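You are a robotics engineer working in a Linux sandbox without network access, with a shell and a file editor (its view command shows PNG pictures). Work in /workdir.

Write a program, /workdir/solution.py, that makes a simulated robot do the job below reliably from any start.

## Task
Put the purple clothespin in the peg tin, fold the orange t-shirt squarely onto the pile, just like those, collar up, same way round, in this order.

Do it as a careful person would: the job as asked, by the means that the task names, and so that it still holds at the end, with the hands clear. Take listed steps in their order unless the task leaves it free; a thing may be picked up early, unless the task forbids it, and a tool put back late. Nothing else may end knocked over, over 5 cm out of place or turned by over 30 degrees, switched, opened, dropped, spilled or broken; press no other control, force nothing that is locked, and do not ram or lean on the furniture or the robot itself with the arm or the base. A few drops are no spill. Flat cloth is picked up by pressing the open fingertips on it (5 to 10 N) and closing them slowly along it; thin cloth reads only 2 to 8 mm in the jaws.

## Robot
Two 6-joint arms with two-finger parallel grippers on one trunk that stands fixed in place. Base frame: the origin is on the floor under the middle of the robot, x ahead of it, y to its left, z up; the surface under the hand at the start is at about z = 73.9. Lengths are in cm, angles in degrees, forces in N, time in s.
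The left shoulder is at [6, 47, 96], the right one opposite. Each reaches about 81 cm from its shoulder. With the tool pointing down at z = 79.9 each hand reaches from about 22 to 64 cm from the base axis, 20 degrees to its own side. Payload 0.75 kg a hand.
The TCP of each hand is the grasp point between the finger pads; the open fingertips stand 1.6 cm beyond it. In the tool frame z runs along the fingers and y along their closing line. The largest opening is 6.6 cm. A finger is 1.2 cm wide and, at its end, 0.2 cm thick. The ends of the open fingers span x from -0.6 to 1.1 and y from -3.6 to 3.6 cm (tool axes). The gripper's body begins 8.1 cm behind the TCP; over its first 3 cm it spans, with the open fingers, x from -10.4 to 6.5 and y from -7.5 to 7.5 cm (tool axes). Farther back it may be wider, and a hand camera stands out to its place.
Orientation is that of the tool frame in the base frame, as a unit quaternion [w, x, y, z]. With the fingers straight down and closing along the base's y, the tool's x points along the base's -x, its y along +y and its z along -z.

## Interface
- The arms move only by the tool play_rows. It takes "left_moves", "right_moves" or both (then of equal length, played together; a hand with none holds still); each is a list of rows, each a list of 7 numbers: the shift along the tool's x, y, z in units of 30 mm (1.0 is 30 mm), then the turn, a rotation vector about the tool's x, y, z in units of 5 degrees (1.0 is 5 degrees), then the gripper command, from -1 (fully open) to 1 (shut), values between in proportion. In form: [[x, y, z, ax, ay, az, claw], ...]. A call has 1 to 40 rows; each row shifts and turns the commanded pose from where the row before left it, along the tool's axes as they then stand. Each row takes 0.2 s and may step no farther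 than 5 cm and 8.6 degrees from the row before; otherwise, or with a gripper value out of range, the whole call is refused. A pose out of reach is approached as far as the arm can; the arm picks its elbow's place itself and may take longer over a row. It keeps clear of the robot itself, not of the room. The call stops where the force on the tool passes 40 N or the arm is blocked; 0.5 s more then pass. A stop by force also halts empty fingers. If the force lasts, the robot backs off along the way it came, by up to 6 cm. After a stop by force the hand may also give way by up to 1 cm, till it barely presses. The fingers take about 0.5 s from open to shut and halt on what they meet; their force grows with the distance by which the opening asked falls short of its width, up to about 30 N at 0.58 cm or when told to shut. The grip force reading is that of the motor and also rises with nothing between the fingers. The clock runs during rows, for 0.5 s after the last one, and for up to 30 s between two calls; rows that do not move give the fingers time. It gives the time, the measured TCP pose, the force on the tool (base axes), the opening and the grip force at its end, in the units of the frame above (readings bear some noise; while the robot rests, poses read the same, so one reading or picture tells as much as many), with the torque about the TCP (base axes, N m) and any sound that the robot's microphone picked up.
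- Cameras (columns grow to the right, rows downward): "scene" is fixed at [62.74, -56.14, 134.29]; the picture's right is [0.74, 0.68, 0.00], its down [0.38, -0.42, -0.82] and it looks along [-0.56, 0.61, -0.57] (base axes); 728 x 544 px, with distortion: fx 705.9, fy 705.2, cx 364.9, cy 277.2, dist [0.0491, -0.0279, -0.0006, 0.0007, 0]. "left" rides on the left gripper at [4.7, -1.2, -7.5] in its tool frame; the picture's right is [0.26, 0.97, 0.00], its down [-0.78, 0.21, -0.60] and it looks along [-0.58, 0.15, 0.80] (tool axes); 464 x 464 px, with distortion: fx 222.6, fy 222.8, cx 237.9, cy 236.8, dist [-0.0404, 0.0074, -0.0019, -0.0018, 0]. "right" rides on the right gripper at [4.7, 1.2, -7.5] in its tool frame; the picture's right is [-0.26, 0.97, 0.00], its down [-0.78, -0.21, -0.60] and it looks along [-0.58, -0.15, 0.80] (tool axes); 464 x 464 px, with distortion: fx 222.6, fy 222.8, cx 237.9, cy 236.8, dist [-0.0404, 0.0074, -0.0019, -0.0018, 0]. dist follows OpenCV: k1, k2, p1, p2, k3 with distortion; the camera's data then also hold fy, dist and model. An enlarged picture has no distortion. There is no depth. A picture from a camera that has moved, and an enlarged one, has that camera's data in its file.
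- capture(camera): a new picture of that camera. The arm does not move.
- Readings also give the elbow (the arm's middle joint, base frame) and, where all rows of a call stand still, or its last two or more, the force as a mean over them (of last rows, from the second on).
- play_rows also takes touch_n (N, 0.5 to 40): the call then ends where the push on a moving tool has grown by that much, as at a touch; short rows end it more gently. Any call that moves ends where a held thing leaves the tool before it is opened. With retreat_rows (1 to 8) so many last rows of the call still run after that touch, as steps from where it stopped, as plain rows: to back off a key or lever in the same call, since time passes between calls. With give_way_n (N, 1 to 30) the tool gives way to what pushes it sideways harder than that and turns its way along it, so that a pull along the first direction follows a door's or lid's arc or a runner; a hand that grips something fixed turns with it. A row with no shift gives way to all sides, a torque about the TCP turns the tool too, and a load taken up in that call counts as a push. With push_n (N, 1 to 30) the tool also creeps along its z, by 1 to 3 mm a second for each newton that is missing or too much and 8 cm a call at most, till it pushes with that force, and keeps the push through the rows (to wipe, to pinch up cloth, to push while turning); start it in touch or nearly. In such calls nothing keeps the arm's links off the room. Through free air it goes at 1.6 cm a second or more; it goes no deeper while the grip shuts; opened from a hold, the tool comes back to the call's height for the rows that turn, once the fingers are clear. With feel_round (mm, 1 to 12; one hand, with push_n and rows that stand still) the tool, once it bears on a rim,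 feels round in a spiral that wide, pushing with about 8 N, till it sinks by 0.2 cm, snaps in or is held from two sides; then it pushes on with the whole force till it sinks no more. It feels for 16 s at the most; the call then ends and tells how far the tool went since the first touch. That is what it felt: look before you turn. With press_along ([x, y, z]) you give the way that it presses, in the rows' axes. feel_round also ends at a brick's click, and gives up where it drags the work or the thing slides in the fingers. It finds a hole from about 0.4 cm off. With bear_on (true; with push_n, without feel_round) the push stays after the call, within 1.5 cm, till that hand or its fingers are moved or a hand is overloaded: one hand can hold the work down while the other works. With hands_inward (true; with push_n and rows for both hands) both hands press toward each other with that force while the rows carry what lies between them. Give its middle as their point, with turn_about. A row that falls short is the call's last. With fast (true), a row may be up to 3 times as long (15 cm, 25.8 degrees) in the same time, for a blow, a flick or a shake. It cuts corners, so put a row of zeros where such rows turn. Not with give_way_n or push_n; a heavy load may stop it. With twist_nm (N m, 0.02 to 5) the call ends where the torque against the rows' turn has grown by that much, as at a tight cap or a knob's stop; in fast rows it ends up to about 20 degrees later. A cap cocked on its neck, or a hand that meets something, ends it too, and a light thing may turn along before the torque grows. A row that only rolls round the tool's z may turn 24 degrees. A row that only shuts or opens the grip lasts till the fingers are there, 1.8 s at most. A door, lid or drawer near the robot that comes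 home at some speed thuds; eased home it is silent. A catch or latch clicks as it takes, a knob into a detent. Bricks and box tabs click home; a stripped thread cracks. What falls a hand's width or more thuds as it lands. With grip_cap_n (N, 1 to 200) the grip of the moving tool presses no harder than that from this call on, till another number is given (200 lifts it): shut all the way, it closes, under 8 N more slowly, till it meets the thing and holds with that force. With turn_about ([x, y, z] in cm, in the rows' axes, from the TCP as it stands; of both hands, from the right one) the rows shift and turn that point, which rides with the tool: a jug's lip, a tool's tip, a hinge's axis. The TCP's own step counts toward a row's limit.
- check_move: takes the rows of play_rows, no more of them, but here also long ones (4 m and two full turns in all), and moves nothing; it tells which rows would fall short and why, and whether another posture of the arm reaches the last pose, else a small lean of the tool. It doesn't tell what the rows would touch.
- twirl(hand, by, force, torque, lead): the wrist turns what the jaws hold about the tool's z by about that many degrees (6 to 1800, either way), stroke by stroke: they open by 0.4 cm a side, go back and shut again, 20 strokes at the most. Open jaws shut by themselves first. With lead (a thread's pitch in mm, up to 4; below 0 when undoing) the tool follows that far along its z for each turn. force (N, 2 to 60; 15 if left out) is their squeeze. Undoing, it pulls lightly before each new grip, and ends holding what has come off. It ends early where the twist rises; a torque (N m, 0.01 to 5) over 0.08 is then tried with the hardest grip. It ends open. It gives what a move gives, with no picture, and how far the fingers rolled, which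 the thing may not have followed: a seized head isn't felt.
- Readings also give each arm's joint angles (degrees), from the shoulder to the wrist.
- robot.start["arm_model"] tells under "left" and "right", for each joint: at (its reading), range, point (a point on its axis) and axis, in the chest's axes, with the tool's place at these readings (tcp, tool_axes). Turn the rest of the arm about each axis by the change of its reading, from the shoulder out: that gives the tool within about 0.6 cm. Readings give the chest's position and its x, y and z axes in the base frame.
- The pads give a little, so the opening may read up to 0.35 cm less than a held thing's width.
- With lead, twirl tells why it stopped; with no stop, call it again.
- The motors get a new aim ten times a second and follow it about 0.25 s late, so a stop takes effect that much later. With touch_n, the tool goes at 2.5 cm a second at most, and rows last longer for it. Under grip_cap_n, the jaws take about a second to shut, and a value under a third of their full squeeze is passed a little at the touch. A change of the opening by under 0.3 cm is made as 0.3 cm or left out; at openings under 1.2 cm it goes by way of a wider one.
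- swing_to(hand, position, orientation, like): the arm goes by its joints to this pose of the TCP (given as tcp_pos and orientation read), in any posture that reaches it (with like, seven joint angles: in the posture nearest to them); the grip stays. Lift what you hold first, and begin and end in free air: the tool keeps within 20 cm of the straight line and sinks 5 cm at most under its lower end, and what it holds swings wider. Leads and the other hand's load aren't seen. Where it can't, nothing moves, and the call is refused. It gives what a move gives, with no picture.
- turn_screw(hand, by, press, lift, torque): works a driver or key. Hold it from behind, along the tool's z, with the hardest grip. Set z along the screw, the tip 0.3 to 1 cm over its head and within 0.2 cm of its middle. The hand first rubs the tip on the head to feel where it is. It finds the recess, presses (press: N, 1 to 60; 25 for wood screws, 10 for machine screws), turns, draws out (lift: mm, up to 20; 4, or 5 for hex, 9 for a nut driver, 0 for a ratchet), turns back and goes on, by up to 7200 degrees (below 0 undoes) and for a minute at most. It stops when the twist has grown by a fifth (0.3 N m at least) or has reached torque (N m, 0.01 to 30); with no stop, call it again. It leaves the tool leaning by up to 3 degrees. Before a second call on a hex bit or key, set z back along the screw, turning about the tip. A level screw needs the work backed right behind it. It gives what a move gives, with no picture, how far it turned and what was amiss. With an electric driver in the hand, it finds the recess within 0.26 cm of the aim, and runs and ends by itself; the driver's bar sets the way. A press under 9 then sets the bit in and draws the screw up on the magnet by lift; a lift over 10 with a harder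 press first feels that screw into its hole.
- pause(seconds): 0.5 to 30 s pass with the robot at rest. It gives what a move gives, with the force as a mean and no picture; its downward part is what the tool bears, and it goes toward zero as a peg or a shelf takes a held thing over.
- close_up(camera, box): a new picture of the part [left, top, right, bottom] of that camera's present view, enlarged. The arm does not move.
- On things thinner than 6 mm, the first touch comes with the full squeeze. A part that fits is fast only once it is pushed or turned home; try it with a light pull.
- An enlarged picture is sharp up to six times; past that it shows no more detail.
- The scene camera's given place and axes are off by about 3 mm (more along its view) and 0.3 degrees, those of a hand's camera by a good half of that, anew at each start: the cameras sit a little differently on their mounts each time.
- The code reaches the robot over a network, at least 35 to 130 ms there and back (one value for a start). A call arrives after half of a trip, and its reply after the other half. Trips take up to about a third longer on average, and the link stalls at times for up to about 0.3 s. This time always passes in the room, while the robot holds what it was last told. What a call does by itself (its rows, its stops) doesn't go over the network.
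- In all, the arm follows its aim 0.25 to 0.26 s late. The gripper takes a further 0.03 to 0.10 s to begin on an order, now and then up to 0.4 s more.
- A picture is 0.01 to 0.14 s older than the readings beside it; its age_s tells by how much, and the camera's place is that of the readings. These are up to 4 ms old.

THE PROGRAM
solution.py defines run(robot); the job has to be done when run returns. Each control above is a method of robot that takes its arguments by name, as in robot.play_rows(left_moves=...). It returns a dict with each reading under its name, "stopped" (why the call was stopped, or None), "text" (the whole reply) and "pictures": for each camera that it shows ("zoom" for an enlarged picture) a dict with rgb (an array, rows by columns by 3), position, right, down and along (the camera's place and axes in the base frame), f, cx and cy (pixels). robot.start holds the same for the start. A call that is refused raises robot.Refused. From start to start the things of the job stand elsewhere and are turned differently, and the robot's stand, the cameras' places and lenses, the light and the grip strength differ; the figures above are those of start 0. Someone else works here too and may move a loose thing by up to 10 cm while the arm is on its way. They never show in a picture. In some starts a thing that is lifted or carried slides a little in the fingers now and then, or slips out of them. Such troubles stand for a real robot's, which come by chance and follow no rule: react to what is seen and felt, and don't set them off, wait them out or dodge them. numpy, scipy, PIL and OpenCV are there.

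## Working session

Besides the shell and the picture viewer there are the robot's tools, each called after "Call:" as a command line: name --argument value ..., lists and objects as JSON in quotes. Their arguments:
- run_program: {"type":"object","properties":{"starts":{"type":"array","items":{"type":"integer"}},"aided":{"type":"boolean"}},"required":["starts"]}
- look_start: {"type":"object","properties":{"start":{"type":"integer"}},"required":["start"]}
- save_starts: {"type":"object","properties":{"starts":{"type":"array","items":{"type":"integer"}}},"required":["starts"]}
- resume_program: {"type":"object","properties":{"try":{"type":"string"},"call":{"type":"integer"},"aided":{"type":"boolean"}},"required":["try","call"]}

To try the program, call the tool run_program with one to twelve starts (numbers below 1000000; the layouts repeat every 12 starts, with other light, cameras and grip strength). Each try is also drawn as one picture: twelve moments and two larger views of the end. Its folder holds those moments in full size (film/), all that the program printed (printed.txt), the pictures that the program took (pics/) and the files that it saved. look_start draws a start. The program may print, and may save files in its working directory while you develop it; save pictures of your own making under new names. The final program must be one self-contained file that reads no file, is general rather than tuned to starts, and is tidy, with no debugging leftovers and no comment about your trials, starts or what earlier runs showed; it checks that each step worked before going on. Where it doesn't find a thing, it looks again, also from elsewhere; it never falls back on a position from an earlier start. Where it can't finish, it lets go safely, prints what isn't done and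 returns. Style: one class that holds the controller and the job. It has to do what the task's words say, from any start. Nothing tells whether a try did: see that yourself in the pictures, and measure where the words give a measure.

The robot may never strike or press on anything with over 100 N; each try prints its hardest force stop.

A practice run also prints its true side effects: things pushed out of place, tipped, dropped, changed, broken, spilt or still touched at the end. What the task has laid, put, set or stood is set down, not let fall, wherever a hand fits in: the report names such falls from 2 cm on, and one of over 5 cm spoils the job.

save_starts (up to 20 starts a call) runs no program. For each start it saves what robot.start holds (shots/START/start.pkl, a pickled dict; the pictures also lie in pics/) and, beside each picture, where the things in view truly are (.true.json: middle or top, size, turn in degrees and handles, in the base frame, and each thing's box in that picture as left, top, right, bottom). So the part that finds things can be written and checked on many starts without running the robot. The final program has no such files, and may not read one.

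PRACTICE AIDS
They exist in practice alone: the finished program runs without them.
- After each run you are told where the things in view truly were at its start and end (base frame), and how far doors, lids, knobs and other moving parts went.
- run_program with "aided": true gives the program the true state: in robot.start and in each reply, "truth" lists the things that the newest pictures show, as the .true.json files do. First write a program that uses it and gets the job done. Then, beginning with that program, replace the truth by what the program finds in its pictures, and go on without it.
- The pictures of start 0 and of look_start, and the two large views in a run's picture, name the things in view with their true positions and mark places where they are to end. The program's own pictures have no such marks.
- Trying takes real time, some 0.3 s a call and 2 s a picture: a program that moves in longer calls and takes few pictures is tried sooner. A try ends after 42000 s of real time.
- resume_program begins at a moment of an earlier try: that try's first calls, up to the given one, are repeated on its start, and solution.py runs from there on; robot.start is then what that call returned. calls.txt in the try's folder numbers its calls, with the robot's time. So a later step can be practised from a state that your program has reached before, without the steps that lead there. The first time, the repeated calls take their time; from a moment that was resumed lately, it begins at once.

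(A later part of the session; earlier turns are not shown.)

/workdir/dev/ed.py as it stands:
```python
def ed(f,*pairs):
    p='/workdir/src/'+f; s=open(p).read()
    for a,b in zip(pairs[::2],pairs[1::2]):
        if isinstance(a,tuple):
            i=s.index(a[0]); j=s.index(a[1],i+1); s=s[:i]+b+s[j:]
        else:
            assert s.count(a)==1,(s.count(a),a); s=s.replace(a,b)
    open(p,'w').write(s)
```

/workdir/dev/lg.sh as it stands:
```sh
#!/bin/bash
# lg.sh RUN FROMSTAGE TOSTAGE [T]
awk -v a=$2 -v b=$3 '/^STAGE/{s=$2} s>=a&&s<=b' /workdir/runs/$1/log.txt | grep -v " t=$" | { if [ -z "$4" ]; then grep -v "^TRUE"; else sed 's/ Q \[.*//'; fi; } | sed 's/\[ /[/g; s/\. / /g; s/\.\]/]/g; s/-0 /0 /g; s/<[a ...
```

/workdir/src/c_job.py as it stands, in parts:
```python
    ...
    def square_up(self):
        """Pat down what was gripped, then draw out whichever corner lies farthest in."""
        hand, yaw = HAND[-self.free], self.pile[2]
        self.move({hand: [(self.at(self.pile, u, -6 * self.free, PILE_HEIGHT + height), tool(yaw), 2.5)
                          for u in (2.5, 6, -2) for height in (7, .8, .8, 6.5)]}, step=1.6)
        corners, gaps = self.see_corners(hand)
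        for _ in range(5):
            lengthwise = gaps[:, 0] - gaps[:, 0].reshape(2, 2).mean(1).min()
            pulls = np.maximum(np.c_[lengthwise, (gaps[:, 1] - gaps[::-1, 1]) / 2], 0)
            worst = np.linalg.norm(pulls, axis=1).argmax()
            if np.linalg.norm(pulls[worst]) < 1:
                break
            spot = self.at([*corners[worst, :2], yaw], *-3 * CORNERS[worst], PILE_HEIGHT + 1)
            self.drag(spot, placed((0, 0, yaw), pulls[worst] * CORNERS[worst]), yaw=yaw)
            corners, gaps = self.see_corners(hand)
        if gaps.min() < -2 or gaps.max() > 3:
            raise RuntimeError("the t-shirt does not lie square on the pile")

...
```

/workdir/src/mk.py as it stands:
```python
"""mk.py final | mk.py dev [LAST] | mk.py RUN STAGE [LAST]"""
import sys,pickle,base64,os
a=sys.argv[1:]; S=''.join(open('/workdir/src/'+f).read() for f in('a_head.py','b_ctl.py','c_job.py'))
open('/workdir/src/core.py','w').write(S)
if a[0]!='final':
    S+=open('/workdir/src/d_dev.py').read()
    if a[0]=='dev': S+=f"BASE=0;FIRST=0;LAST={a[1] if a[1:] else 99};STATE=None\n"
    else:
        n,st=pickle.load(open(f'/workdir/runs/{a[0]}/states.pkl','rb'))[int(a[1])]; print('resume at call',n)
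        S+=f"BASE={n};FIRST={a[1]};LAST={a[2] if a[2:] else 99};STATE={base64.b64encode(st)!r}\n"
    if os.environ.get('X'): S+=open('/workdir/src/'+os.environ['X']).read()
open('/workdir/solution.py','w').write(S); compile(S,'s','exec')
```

```bash
cd /workdir/dev && python3 sq.py 048; ./lg.sh 048_start270009 6 6 | grep -B1 drag | grep "drag\|press" | cut -c1-100
```

```text
 270009 fit -13.3,7.8 7.2,8.9 7.2,-9.6 -7.8,-10.4 | neck [ 8.9 -0.5] top 4.6 Q -13.6,6.7 7.4,9.1 8.1,-10.2 -8.1,-10.1
 270009 fit -12.8,7.9 7.1,8.6 4.8,-10.8 -10.3,-9.3 | neck [ 7.5 -1.8] top 3.9 Q -13.9,6.7 7.3,7.9 5.5,-11.7 -10.3,-9.8
 270009 fit -12.9,7.6 7.2,8.9 8.2,-9.9 -8.4,-10.6 | neck [ 9.5 -0.6] top 3.8 Q -13.3,6.6 7.6,9.2 9.1,-9.5 -9.3,-10.0
 270009 fit -12.7,7.8 6.9,8.3 4.5,-12.2 -10.6,-8.9 | neck [ 7.2 -2.7] top 3.8 Q -13.8,6.5 7.0,7.5 5.7,-12.1 -10.8,-10.0
 270009 fit -12.2,5.2 6.8,9.8 9.5,-10.7 -7.7,-11.0 | neck [10.1 -1. ] top 3.6 Q -12.6,4.6 8.2,8.4 11.2,-10.5 -7.5,-11.9
 270009 fit -12.2,7.4 7.5,9.4 8.4,-10.7 -9.3,-9.3 | neck [ 9.7 -0.9] top 3.5 Q -12.7,7.4 8.6,8.9 9.1,-11.0 -9.8,-9.7
209 drag t=264.8 | r [47.8 -49.7 82.4] d=[0.1 0.5 1 ] l=0 F=[0 0 1] g=1.25/0
212 press t=268.6 | r [47.9 -49.7 80 ] d=[0.2 0.5 0.2] l=0 F=[1 1 4] g=1.25/0
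213 drag t=270.1 | r [43.2 -48.8 79.3] d=[0.2 0.1 -0.2] l=0 F=[4 -1 2] g=1.25/0
219 drag t=276.0 | r [54.3 -51.2 82.3] d=[0.2 0.5 1 ] l=0 F=[1 0 0] g=1.29/0
222 press t=279.9 | r [54.4 -51.2 79.3] d=[0.2 0.5 0 ] l=0 F=[-1 0 5] g=1.29/0
223 drag t=281.6 | r [59.8 -51.7 79 ] d=[-0.4 0.5 0.1] l=1 F=[-4 -1 0] g=1.29/0
229 drag t=287.7 | r [47.2 -49.8 82.7] d=[0.1 0.4 1.3] l=1 F=[0 0 2] g=1.32/0
233 press t=292.7 | r [47.2 -49.8 79.8] d=[0.1 0.4 0.4] l=1 F=[0 0 5] g=1.32/0
234 drag t=294.1 | r [43.3 -49.1 79.3] d=[0.1 0.1 0 ] l=0 F=[3 0 2] g=1.32/0
240 drag t=300.1 | r [53.6 -52.7 82.3] d=[0 0.3 1 ] l=0 F=[0 0 0] g=1.27/0
244 press t=305.2 | r [53.7 -52.7 79.2] d=[0.1 0.3 0.4] l=0 F=[-1 -1 5] g=1.27/0
245 drag t=307.0 | r [59.1 -53.3 79.2] d=[-0.6 0.4 0.5] l=1 F=[-6 0 5] g=1.27/0
251 drag t=313.1 | r [45 -39.4 82.7] d=[0.1 0.6 1.4] l=0 F=[0 1 1] g=1.32/0
256 press t=319.2 | r [45.1 -39.3 79.2] d=[0.2 0.6 0.4] l=1 F=[0 0 4] g=1.32/0
257 drag t=320.8 | r [45.6 -35.2 79.1] d=[-0.3 -0.2 0.4] l=0 F=[-2 -2 3] g=1.33/0
```

View /workdir/pics/a.png

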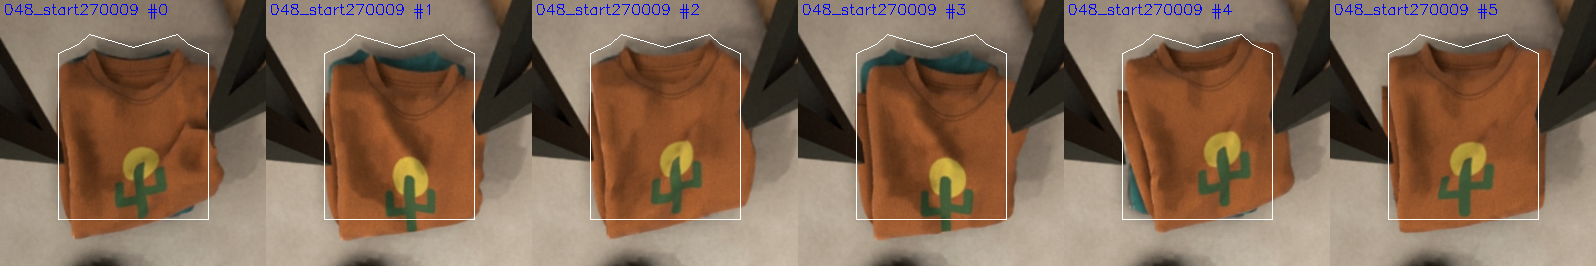

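```bash
cd /workdir/dev && python3 - <<'E'
from ed import ed
ed('c_job.py',
("            lengthwise = gaps[:, 0]","            worst = "),
'''            pulls = np.maximum(gaps - np.c_[gaps[[1, 0, 3, 2], 0], gaps[::-1, 1]], 0) / 2
            pulls[1:3, 0] = np.maximum(pulls[1:3, 0], gaps[1:3, 0] - .6)    # slack comes out towards the collar
''')
E
cd .. && python3 src/mk.py 047_start270009 6
```

```text
resume at call 202
```

Call:
resume_program --try "047_start270009" --call 202 --aided true

```text
start 270009: the program ran to its end; ended at 275 s after 17 calls; force stops 0; side effects: none; picture: runs/049_start270009/film.png
truly, at the start (base frame, cm): purple clothespin middle [38.7, 24.7, 74.7], turned -160.0 degrees; peg tin top [31.1, -35.0, 74.7], turned -177.0 degrees; orange t-shirt middle [43.0, -3.7, 74.5], its own corners (two of the hem, then the upper outer ends) [[21.6, -22.5, 74.4], [18.4, 10.6, 74.4], [52.0, 22.5, 74.5], [56.9, -27.7, 74.5]], the middle of its top edge [63.2, -1.7, 74.4], 100% lying open; peg tin middle [31.1, -35.0, 76.2], turned -87.0 degrees; folded child t-shirt middle [54.0, -44.1, 77.3], turned -100.0 degrees; clothespin jaw middle [38.3, 25.4, 74.7], turned to -0.0 degrees (shut 0.0, open 14.0); folded child t-shirt middle [53.8, -43.8, 75.2], turned -103.0 degrees
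truly, at the end (base frame, cm): purple clothespin middle [31.1, -34.9, 75.1], turned 176.0 degrees; peg tin top [31.1, -35.0, 74.7], turned -177.0 degrees; orange t-shirt middle [52.2, -44.3, 79.8], its own corners (two of the hem, then the upper outer ends) [[58.8, -42.2, 79.3], [57.0, -48.2, 79.3], [55.4, -41.9, 79.3], [56.7, -49.5, 80.0]], the middle of its top edge [64.3, -46.2, 78.6], 29% lying open; folded child t-shirt middle [54.0, -44.1, 77.3], turned -100.0 degrees; folded child t-shirt middle [53.8, -43.8, 75.2], turned -103.0 degrees; peg tin middle [31.1, -35.0, 76.2], turned -87.0 degrees; clothespin jaw middle [31.1, -34.1, 75.1], turned to -0.0 degrees (shut 0.0, open 14.0); mending carton middle [55.5, 57.1, 80.2], turned -89.0 degrees; rag carton middle [69.4, -70.1, 80.2], turned -79.0 degrees
truly, parts that move: clothespin jaw turns from 0 (shut) to 14 (open) degrees: -0 at the start, -0 to -0 on the way, -0 at the end
Stopped because the t-shirt does not lie square on the pile. Not done: making it smooth and square there
```

```bash
cd /workdir/dev && python3 sq.py 049; cd ..; python3 src/mk.py 047_start360000 6
```

```text
 270009 fit -13.3,7.8 7.2,8.9 7.1,-9.6 -7.7,-10.5 | neck [ 8.9 -0.5] top 4.6 Q -13.6,6.7 7.4,9.1 8.1,-10.2 -8.1,-10.1
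 270009 fit -12.0,8.3 9.4,9.0 7.8,-9.3 -7.8,-10.3 | neck [10.5 -0.3] top 5.0 Q -12.0,7.7 9.5,9.7 8.7,-10.0 -7.5,-10.4
resume at call 190
```

View /workdir/pics/a.png

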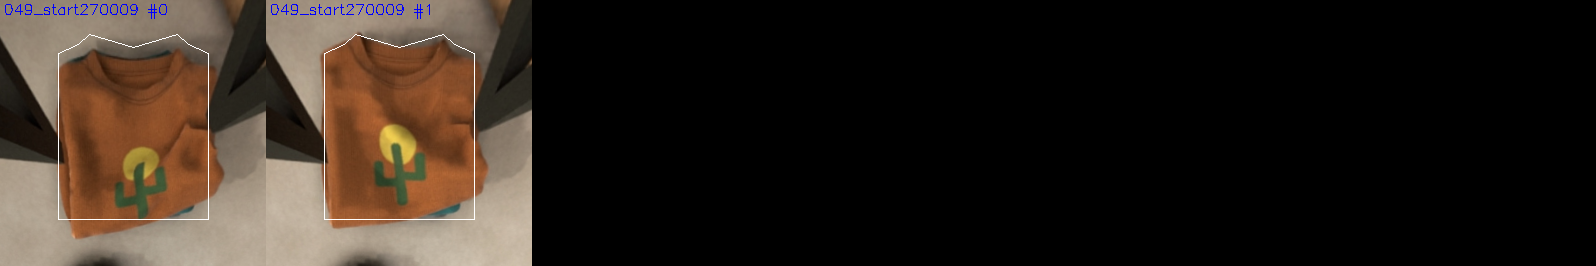

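```bash
cd /workdir; ls; wc -l src/*.py; cat src/c_job.py
```

```text
dev
pics
runs
shots
solution.py
src
start0
   290 src/a_head.py
   294 src/b_ctl.py
   427 src/c_job.py
  1011 src/core.py
    61 src/d_dev.py
    12 src/mk.py
    10 src/x_chk.py
    13 src/x_dry.py
    14 src/x_look.py
    17 src/x_snap.py
    17 src/x_t.py
  2166 total
    # ------------------------------------------------------------ folding

    def see_pile(self):
        hand = HAND[-self.free]
        for _ in range(3):
            views = [self.look_down(hand, self.pile, 24)]
            found = patches(views[0], "pile", self.table + PILE_HEIGHT, 100, 700)
            points = found[0] if found else self.find("pile", PILE_HEIGHT, 100, 700)
            middle, _, yaw = cv2.minAreaRect(points[:, :2].astype(np.float32))
            guess = [*middle, wrapped(yaw, 90), PILE_LENGTH, PILE_WIDTH]
            views.append(self.look_down(hand, guess, 13))
            self.pile, _, covered, _ = fit(views, "pile", packet_outline, guess, [3, 3, 10, .3, .3],
                                           [self.table + PILE_HEIGHT - 1], 4)
            if covered > .6:
                return
        raise RuntimeError("the pile cannot be made out")

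    def see_flat_shirt(self):
        """Find the spread shirt; its known outline also shows how the hand cameras squint."""
        views = self.survey()
        found = [patch for view in views for patch in patches(view, "shirt", self.table, 300, 3000)[:1]]
        if not found:
            found = [self.find("shirt", 0, 300, 3000)]
            views = [self.view(camera) for camera in (*SIDE, "scene")]
        middle = np.percentile(np.vstack(found), [2, 98], axis=0).mean(0)
        self.shirt, errors, covered, _ = fit(views, "shirt", shirt_outline, [middle[0] - 22, middle[1], 0],
                                             [8, 8, 15], [self.table + .2])
        if covered < .5:
            raise RuntimeError("the t-shirt does not lie spread out")
        for hand, error in zip(SIDE, errors):
            arm = Rotation.from_euler("z", azimuth(hand, self.tip(hand)), degrees=True)
            self.squint[hand] = self.squint.get(hand, 0) + arm.inv().apply(error)

    def see_shirt(self, guess, views):
        """Update the shirt's shape; False if it does not lie folded as the guess has it."""
        spread = [4, 4, 8] + [1e-3, .8, .8] * (len(guess) // 3 - 1)
        self.shirt, _, covered, beyond = fit(views, "shirt", shirt_outline, guess, spread,
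                                             [self.table + .5], least_x=0 if len(guess) == 3 else 26)
        return covered > .72 and beyond < .08 and np.all(abs(self.shirt[3:].reshape(-1, 3)[:, 1:] - 7.5) < 4.5)

    def drag(self, middle, shift, lead=0., yaw=None):
        """Draw cloth along under one fingertip, set down by lead ahead of middle."""
        shift = np.r_[shift[:2], 0.]
        way = shift / np.linalg.norm(shift)
        start = middle + lead * way
        hand = HAND[1 if (start + shift / 2)[1] > 0 else -1]
        farthest = max(start, start + shift, key=lambda p: np.linalg.norm(p - SHOULDER[hand]))
        turn = reaching(hand, farthest, tool(-40 * SIDE[hand] if yaw is None else yaw), 2)
        self.move({hand: [(start + 6 * UP, turn, 1.3), (start + 1.8 * UP,)]})
        self.press([hand])
        end = self.aim[hand][0] * UP + self.tip(hand) * LEVEL + shift + 1.6 * way
        self.move({hand: [(end,)]}, step=1.2, **self.pushing([hand], 3))

    def slide(self, goal, u, lead=0.):
        """Draw the whole shirt along till its hem is at goal."""
        for _ in range(3):
            before = self.shirt
            self.drag(self.at(before, u, 0), goal - before[:2], lead)
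            views = self.survey()
            if not (self.see_shirt(np.r_[goal, before[2:]], views) or self.see_shirt(before, views)):
                break
            if np.linalg.norm(goal - self.shirt[:2]) < 3.5:
                return
        raise RuntimeError("the t-shirt could not be slid into reach")

    def pinch(self, grips, outline, gap, overhang=.7):
        """Pinch up the cloth's edge; grips gives (landmark, edge point, outward heading, turn) per hand.

        Gives the height at which each hand felt the table, or None if the edge was gone or not caught.
        """
        shift = {hand: np.zeros(3) for hand in grips}

        def stop(hand, height):
            _, edge, out, turn = grips[hand]
            across = turn.apply([0, 1, 0])
            across *= np.sign(across @ heading(out))
            beyond = overhang if across[2] < -.06 or overhang > 1 else -.3
            return edge + shift[hand] + (beyond - deeper) * heading(out) - across * gap / 2 + height * UP, turn

        def look(hand, search):
            landmark, edge, out, _ = grips[hand]
            seen, matches = landmark_shift(self.picture(hand), outline + shift[hand], landmark + shift[hand], search)
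            shift[hand] += heading(out) * (seen @ heading(out)) if landmark is edge else seen
            return matches

        empty = list(grips)
        for deeper in (0., .6, 1.):
            self.move({h: [(*stop(h, 7), 6.), stop(h, 3)] for h in empty}, rest=1, grip_cap_n=200)
            if not all([look(hand, 3.5) for hand in empty]) and not deeper:
                return None
            astray = empty
            for _ in range(3):
                self.move({h: [(*stop(h, 1.5), gap)] for h in astray})
                self.settle({h: stop(h, 1.5)[0] for h in astray}, LEVEL)
                self.press(astray, 6)
                for hand in astray:
                    shift[hand][2] += self.tip(hand)[2] - stop(hand, 0)[0][2]
                    look(hand, 1.5)
                misses = {h: self.tip(h) - stop(h, 0)[0] for h in astray}
                astray = [h for h, miss in misses.items()
                          if abs(miss @ heading(grips[h][2])) > .6 or np.linalg.norm(miss) > 1.1]
                if not astray:
                    break
            self.play({h: [(*self.aim[h], 0.)] * 2 for h in empty}, **self.pushing(empty, 6))
            self.move({h: [(self.tip(h) + 2.4 * UP,)] for h in empty}, step=1)
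            empty = [h for h in grips if not self.holds(h)]
            if not empty:
                return {hand: shift[hand][2] for hand in grips}
            gap += .5
        self.let_go({hand: 1.5 * heading(grips[hand][2]) for hand in grips}, 2.5)
        return None

    def lay_side_over(self, side, goal, lifts):
        """Take that side's sleeve and hem, draw the shirt to goal and turn the side in."""
        shirt, out = self.shirt, self.shirt[2] + 90 * side
        sleeve, hem = HAND[side], HAND[-side]
        held = {sleeve: (33.6, 24.8, 14.4, lifts[0]), hem: (2.2, 14.4, 5.35, lifts[1])}

        def upright(hand, tip, yaw):
            return tool(yaw, 15 if hand == sleeve else min(9 - base_lean(tip), 0), yaw)

        def grip(hand, landmark, u, v):
            edge, inner = self.at(shirt, u, v * side), self.at(shirt, u, (v - 1) * side)
            turn = leaned(upright(hand, edge, shirt[2]), 10, out + 180)
            turn = reaching(hand, inner, turn, .7, shirt[2] if hand == sleeve else None)
            return self.at(shirt, landmark[0], landmark[1] * side), edge, out, turn

        def stop(hand, pose, v, height):
            tip = self.at(pose, held[hand][0], v * side, height + felt[hand])
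            return tip, reaching(hand, tip, upright(hand, tip, pose[2]), 1.2)

        def drawn(hand, share):
            _, v, _, lift = held[hand]
            return stop(hand, shirt[:3] + share * (goal - shirt[:3]), v - .115 * lift**1.5, lift)

        def swung(hand, angle):
            _, v, radius, _ = held[hand]
            across, up, _ = radius * heading(angle)
            return stop(hand, goal, v - radius + across, 1.5 + .8 * up)

        felt = self.pinch({sleeve: grip(sleeve, FLAT_SIDE[3], 34, 25.3), hem: grip(hem, FLAT_SIDE[0], 1.8, 16.65)},
                          shirt_outline(shirt), 3.3)
        if felt is None:
            return
        self.move({h: [drawn(h, share) for share in np.linspace(0, 1, 6)] for h in held}, step=2.5)
        if self.holds(*held):
            self.settle({h: drawn(h, 1)[0] for h in held}, tries=1)
            angles = range(60 if lifts[1] < 5 else 90, 181, 15)
            if self.carry({h: [swung(h, angle) for angle in angles] for h in held}, angles.index(150)):
                self.settle({h: swung(h, 180)[0] for h in held})
                self.let_go({h: -2.8 * side * heading(goal[2] + 90) for h in held})
                return
            self.move({h: [swung(h, angle) for angle in (45, 0)] for h in held}, step=2.5)
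        self.move({h: [(self.aim[h][0] * LEVEL + (self.table + 2) * UP + heading(out),)] for h in held}, step=2)
        self.let_go({h: 2 * heading(out) for h in held}, 2.)

    def fold_side(self, side, goal, lifts):
        """Fold one side in. The far hand reaches its hem corner only with the shirt off centre."""
        goal = np.r_[goal, 0.]
        for _ in range(3):
            flat = len(self.shirt) == 3
            start = [np.clip(self.shirt[0], 24, 25.5), -side * (10 if flat else 7.5)]
            if (np.linalg.norm(start - self.shirt[:2]) > 2) if flat else (self.shirt[1] * side > -4.5):
                self.slide(start, *((23.3, 13) if flat else (20, 0)))
            before = self.shirt
            self.lay_side_over(side, goal, lifts)
            views = self.survey()
            if self.see_shirt(np.r_[goal, before[3:], side, 8.3, 9.3], views):
                return
            if not (self.see_shirt(before, views) or self.see_shirt(np.r_[goal, before[3:]], views)):
                break
        raise RuntimeError("a side of the t-shirt does not lie folded in")

    def fold_first_side(self):
        self.pile = np.r_[self.find("pile", PILE_HEIGHT, 100, 700).mean(0)[:2], 0.]
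        self.free = 1 if self.pile[1] < 0 else -1
        self.see_flat_shirt()
        self.see_pile()
        self.see_flat_shirt()
        room = -(np.vstack([tin_outline(self.tin[:2]), packet_outline(self.pile)])[:, 1] * self.free).max()
        goal = 25, -self.free * np.clip(room - 10, 6.5, 9)
        self.fold_side(-self.free, goal, (8.3, 3.6) if room > 26 else (12.5, 8.))

    def fold_second_side(self):
        self.fold_side(self.free, (20.5, 1.5 * self.free), (8.3, 3.6))

    def see_packet(self, guess, views):
        """Update the folded shirt's shape; False if it is not a tidy oblong."""
        self.packet, _, covered, beyond = fit(views, "shirt", packet_outline, guess, [4, 4, 15, 1.5, 1.5],
                                              self.table + PACKET_EDGE)
        return covered > .45 and beyond < .08 and np.all(abs(self.packet[3:] - self.pile[3:]) < 4)

    def lay_collar_over(self):
        """Take both shoulders, draw the hem clear of the robot, and roll them back low onto it."""
        shirt, yaw, slant = self.shirt, self.shirt[2], 38.

        def turned(hand, progress, tilt):
            side, out = SIDE[hand], slant * (1 - 2 * progress)
            return leaned(tool(yaw + side * (out + 90), 32, yaw + side * (out - 90)), tilt, yaw + side * out + 180)

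        def stop(hand, u, height, progress, tilt=0., v=0.):
            tip = self.at(shirt, u, v + SIDE[hand] * span / 2, height + felt[hand])
            return tip, reaching(hand, tip, turned(hand, progress, tilt))

        def ways(*stops):
            return {hand: [stop(hand, *s) for s in stops] for hand in SIDE}

        def grip(hand):
            side, width = SIDE[hand], np.clip(widths[hand][1], 8.3, 10.5)
            edge = self.at(shirt, 46.2 - .38 * width, (width - .6) * side)
            turn = reaching(hand, edge - heading(yaw), turned(hand, 0, 8), .5, yaw + side * (slant - 90))
            return self.at(shirt, 43.3, (width - 1.6) * side), edge, yaw + slant * side, turn

        widths = {HAND[round(side)]: widths for side, *widths in shirt[3:].reshape(-1, 3)}
        felt = self.pinch({hand: grip(hand) for hand in SIDE}, shirt_outline(shirt), 4.)
        if felt is None:
            return None
        span = np.linalg.norm(self.tip("left") - self.tip("right"))
        u = 31 - shirt[0]
        self.shirt = drawn = np.r_[placed(shirt, (u, 0))[:2], shirt[2:]]
        self.move(ways((42, 4, 0), (u + 37.5, 12.3, 0)), step=2.5, rest=1)
        if not (self.holds(*SIDE) and self.carry(ways((u + 34, 6.5, .2), (u + 25, 6, .5), (u + 15, 6.5, .8, -8),
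                                                      (u + 7, 9.5, 1, -10)), 3)):
            self.move(ways((u + 37, 2, 0)), step=2.5)
            self.let_go({h: 1.5 * heading(yaw + slant * s) for h, s in SIDE.items()}, 2.)
            return None
        corners = {h: self.at(drawn, 0, s * widths[h][0], .4) for h, s in SIDE.items()}
        hem = np.mean([corner + landmark_shift(self.picture(h), shirt_outline(drawn), corner, 6)[0]
                       for h, corner in corners.items()], 0) - self.at(shirt, 0, 0)
        u, v = hem @ heading(yaw) - 3.8, hem @ heading(yaw + 90) - .5 * self.free
        self.carry(ways((u + 3.2, 9.5, 1, -12, v), (u + 1.2, 5.5, 1, -15, v), (u, 2.2, 1, -18, v)), 0)
        self.settle({h: stop(h, u, 2.2, 1, -18, v)[0] for h in SIDE})
        self.let_go({h: 2.4 * heading(yaw + (190 - slant) * s) for h, s in SIDE.items()}, 1.6)
        return np.r_[placed(shirt, (u + 9, v))[:2], yaw + 180, PILE_LENGTH, 18.3]

    def fold_in_half(self):
        for _ in range(3):
            neck = placed(self.shirt, (NECK, 0))[:2]
            if neck[0] + .7 * abs(neck[1]) > 66.5:
                self.slide(self.shirt[:2] + [63.5, 0] - neck, 20)
            guess = self.lay_collar_over()
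            views = self.survey()
            if guess is not None and self.see_packet(guess, views):
                return
            if not self.see_shirt(self.shirt, views):
                break
        raise RuntimeError("the t-shirt does not lie folded in half")

    # ------------------------------------------------------------ onto the pile

    def tow_round(self, x, yaw):
        """Pinch the fold and tow the packet through a U-turn; it follows like a trailer."""
        free, hand, packet, trail = self.free, HAND[self.free], self.packet, 15.5
        fold, course = self.at(packet, -packet[3] / 2, 0), wrapped(packet[2] + 180 - 90 * free) + 90 * free
        turn = reaching(hand, fold, leaned(tool(course - 90 * free), 8, course + 180))
        felt = self.pinch({hand: (fold, fold, course, turn)}, packet_outline(packet), 4.6, 1.4)
        if felt is None:
            return packet
        axle = self.tip(hand) * LEVEL - trail * heading(course) + (self.table + 3) * UP
        track = [(axle, course)]
        if course * free < 45 and x + 5 - axle[0] > 6:
            goal = axle + (x + 5 - axle[0]) * np.array([1, .45 * free, 0])
            track += zip(*curve(axle, course, goal, 45 * free, 7))
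        courses = np.linspace(track[-1][1], yaw + 180 * free, 18)
        for course in courses[1:]:
            track.append((track[-1][0] + 2 * np.radians(abs(courses[1] - courses[0])) * heading(course), course))
        self.move({hand: [(a + trail * heading(c), tool(c - 90 * free)) for a, c in track]}, step=3)
        course = angle_of(self.aim[hand][1].apply([-1, 0, 0])) + 90 * free
        middle = self.tip(hand) - 9 * heading(course)
        self.let_go({hand: 2 * heading(course)}, 2.)
        return np.r_[middle[:2], wrapped(course + 180), packet[3:]]

    def turn_packet(self):
        """Turn the packet the pile's way round and leave it where an easy arc leads to the pile."""
        self.see_pile()
        x = np.clip(placed(self.pile, (0, 22 * self.free))[0] - 4, 40, 47)
        bearing = angle_of(self.pile[:2] - [x, 12 * self.free]) + 90 * self.free
        yaw = np.clip(2 * bearing - self.pile[2] + 16 * self.free, -15, 15)
        for _ in range(5):
            if np.linalg.norm((self.at(self.packet, -self.packet[3] / 2, 0) - SHOULDER[HAND[self.free]])[:2]) < 65.2:
                guess = self.tow_round(x, yaw)
            else:
                guess = np.r_[38, 3 * self.free, self.packet[2:]]
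                self.drag(self.at(self.packet, 0, 0, 1), guess[:2] - self.packet[:2], 5)
            if not self.see_packet(guess, self.survey()):
                break
            if abs(wrapped(self.packet[2] - yaw)) < 35:
                return
        raise RuntimeError("the folded t-shirt could not be turned round")

    def scoop(self, hand, edge, yaw, depth):
        """Slide one finger under the packet's side and clamp all its layers."""
        inward, gap = heading(yaw - 90 * SIDE[hand]), 6.
        turn = reaching(hand, edge + (depth + 3) * inward + 2 * UP, tool(yaw, 40, angle_of(inward)), 1., yaw)
        across = turn.apply([0, 1, 0])
        across *= np.sign(across[2])
        tip = edge - 2 * inward + across * gap / 2
        self.move({hand: [(tip + 7 * UP, turn, gap), (tip + 1.8 * UP,)]}, rest=1)
        self.settle({hand: tip}, LEVEL)
        self.press([hand], 4)
        self.move({hand: [(self.aim[hand][0] + (depth + 2.5) * inward,)]}, step=.8, **self.pushing([hand], 3))
        tip = self.aim[hand][0]
        self.play({hand: [(tip - .42 * (gap - g) * across, turn, g) for g in (4.5, 3, 1.5, 0, 0)]})
        if self.holds(hand, width=.55):
            return True
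        self.let_go({hand: -(depth + 2) * inward}, 3.)
        return False

    def track_to_pile(self, hand, goal):
        """The hand's places and the packet's yaws that bring it up square, in reach and clear of the tin."""
        start, trail = self.tip(hand) * LEVEL, 14.

        def track(crab, straight):
            first, last = self.packet[2] - crab, self.pile[2] - crab
            axles, courses = curve(start - trail * heading(first), first,
                                   goal - (trail + straight) * heading(last), last, 16)
            return ([(axle + trail * heading(course), course + crab) for axle, course in zip(axles, courses)]
                    + [(goal - left * heading(last), last + crab) for left in (9.5, 6.5, 4.5, 2.4, 1.2, 0) if left < straight])

        def cost(choice):
            stops = track(*choice)
            reach = max(np.linalg.norm((tip - SHOULDER[hand])[:2]) for tip, _ in stops[6:])
            corners = np.array([placed([*tip[:2], yaw], (-14, v * self.free)) for tip, yaw in stops for v in (-3, 14)])
            room = outside(corners, tin_outline(self.tin[:2])).min()
            return max(reach - 68, 0) + max(1.8 - room, 0) + .05 * abs(choice[0]) - .2 * choice[1]

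        longest = min(12, np.linalg.norm(goal - start) / 2)
        return track(*min(((crab * self.free, share * longest) for crab in range(85, 98, 4)
                           for share in (1, .8, .6)), key=cost))

    def tow_onto_pile(self, hand):
        """Tow the clamped packet to the pile, raise its front over the edge and lay it down."""
        free, packet = self.free, self.packet
        offset = self.tip(hand) - self.at(packet, 0, 0)
        offset = np.array([offset @ heading(packet[2]) + .2, offset @ heading(packet[2] + 90) - .6 * free])
        goal, way = placed(self.pile, offset), []
        for tip, yaw in self.track_to_pile(hand, goal):
            front = placed([*tip[:2], yaw], [(u, -3 * free) for u in np.linspace(-14, 10, 7)])
            height = min(np.interp(outside(front, packet_outline(self.pile)).min(), [-3, 0, 5], [12.6, 11.5, 2.8]),
                         np.interp(np.linalg.norm(tip - goal), [0, 2.5, 6.5], [5.6, 9, 12.6]))
            way.append((tip + (self.table + height) * UP, tool(yaw, 20 if height < 4 else 3, yaw + 90 * free)))
        if self.carry({hand: way}):
            self.settle({hand: way[-1][0]}, tries=1)
        tip, turn = self.aim[hand]
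        yaw = angle_of(turn.apply([-1, 0, 0]))
        out = heading(yaw - 90 * free)
        self.packet = np.r_[placed([*tip[:2], yaw], -offset)[:2], yaw, packet[3:]]
        self.move({hand: [(tip + (gap - 1) / 2 * out, None, gap) for gap in (2, 3.5, 5)]
                   + [(tip + 2 * out + 7 * UP,)]}, step=1.2)

    def stack_packet(self):
        hand = HAND[-self.free]
        self.park(HAND[self.free])
        for _ in range(4):
            if np.linalg.norm(self.packet[:2] - self.pile[:2]) < 9:
                return
            if not self.see_packet(self.packet, [self.look_down(hand, self.packet, height) for height in (22, 11)]):
                break
            edge = self.at(self.packet, self.packet[3] / 2 - 8.3, -self.free * self.packet[4] / 2)
            edge[2] += PILE_HEIGHT * (outside(edge[None], packet_outline(self.pile))[0] < 2)
            if self.scoop(hand, edge, self.packet[2], 2.8):
                self.tow_onto_pile(hand)
        raise RuntimeError("the folded t-shirt could not be carried onto the pile")

    def see_corners(self, hand):
        """The stacked shirt's corners, and how far within the pile's each lies, lengthwise and across."""
        pile = self.pile
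        wanted = packet_outline(pile)[[0, 1, -2, -1]] - .5 * heading(pile[2])
        views = [self.look_down(hand, pile, height) for height in (15, 24)]
        shape, _, covered, beyond = fit(views, "shirt", skewed_outline, wanted[:, :2].ravel(), [3] * 8,
                                        self.table + PILE_HEIGHT + PACKET_EDGE)
        if covered < .45 or beyond > .08:
            raise RuntimeError("the t-shirt does not lie folded on the pile")
        corners = skewed_outline(shape)[[0, 1, -2, -1]]
        return corners, (wanted - corners) @ np.c_[heading(pile[2]), heading(pile[2] + 90)] * CORNERS

    def square_up(self):
        """Pat down what was gripped, then draw out whichever corner lies farthest in."""
        hand, yaw = HAND[-self.free], self.pile[2]
        self.move({hand: [(self.at(self.pile, u, -6 * self.free, PILE_HEIGHT + height), tool(yaw), 2.5)
                          for u in (2.5, 6, -2) for height in (7, .8, .8, 6.5)]}, step=1.6)
        corners, gaps = self.see_corners(hand)
        for _ in range(5):
            pulls = np.maximum(gaps - np.c_[gaps[[1, 0, 3, 2], 0], gaps[::-1, 1]], 0) / 2
            pulls[1:3, 0] = np.maximum(pulls[1:3, 0], gaps[1:3, 0] - .6)    # slack comes out towards the collar
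            worst = np.linalg.norm(pulls, axis=1).argmax()
            if np.linalg.norm(pulls[worst]) < 1:
                break
            spot = self.at([*corners[worst, :2], yaw], *-3 * CORNERS[worst], PILE_HEIGHT + 1)
            self.drag(spot, placed((0, 0, yaw), pulls[worst] * CORNERS[worst]), yaw=yaw)
            corners, gaps = self.see_corners(hand)
        if gaps.min() < -2 or gaps.max() > 3:
            raise RuntimeError("the t-shirt does not lie square on the pile")

    # ------------------------------------------------------------ the job

    def give_up(self):
        """Set down whatever is held and draw the hands clear."""
        for hand in SIDE:
            self.aim[hand] = self.pose(hand)
            if self.gap[hand] == 0 and self.holds(hand):
                self.press([hand])
                self.move({hand: [(None, None, 3.)]}, rest=2)
        self.rise(SIDE, 16)

    def steps(self):
        return [("putting the clothespin in the tin", self.put_peg_away),
                ("folding in the t-shirt's first side", self.fold_first_side),
                ("folding in its second side", self.fold_second_side),
                ("folding it in half", self.fold_in_half),
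                ("turning it the pile's way round", self.turn_packet),
                ("laying it on the pile", self.stack_packet),
                ("making it smooth and square there", self.square_up)]

    def work(self):
        steps = self.steps()
        for number, (_, step) in enumerate(steps):
            try:
                step()
            except (RuntimeError, self.robot.Refused) as trouble:
                print(f"Stopped because {trouble}. Not done: " + "; ".join(name for name, _ in steps[number:]))
                self.give_up()
                return


def run(robot):
    Laundry(robot).work()
```

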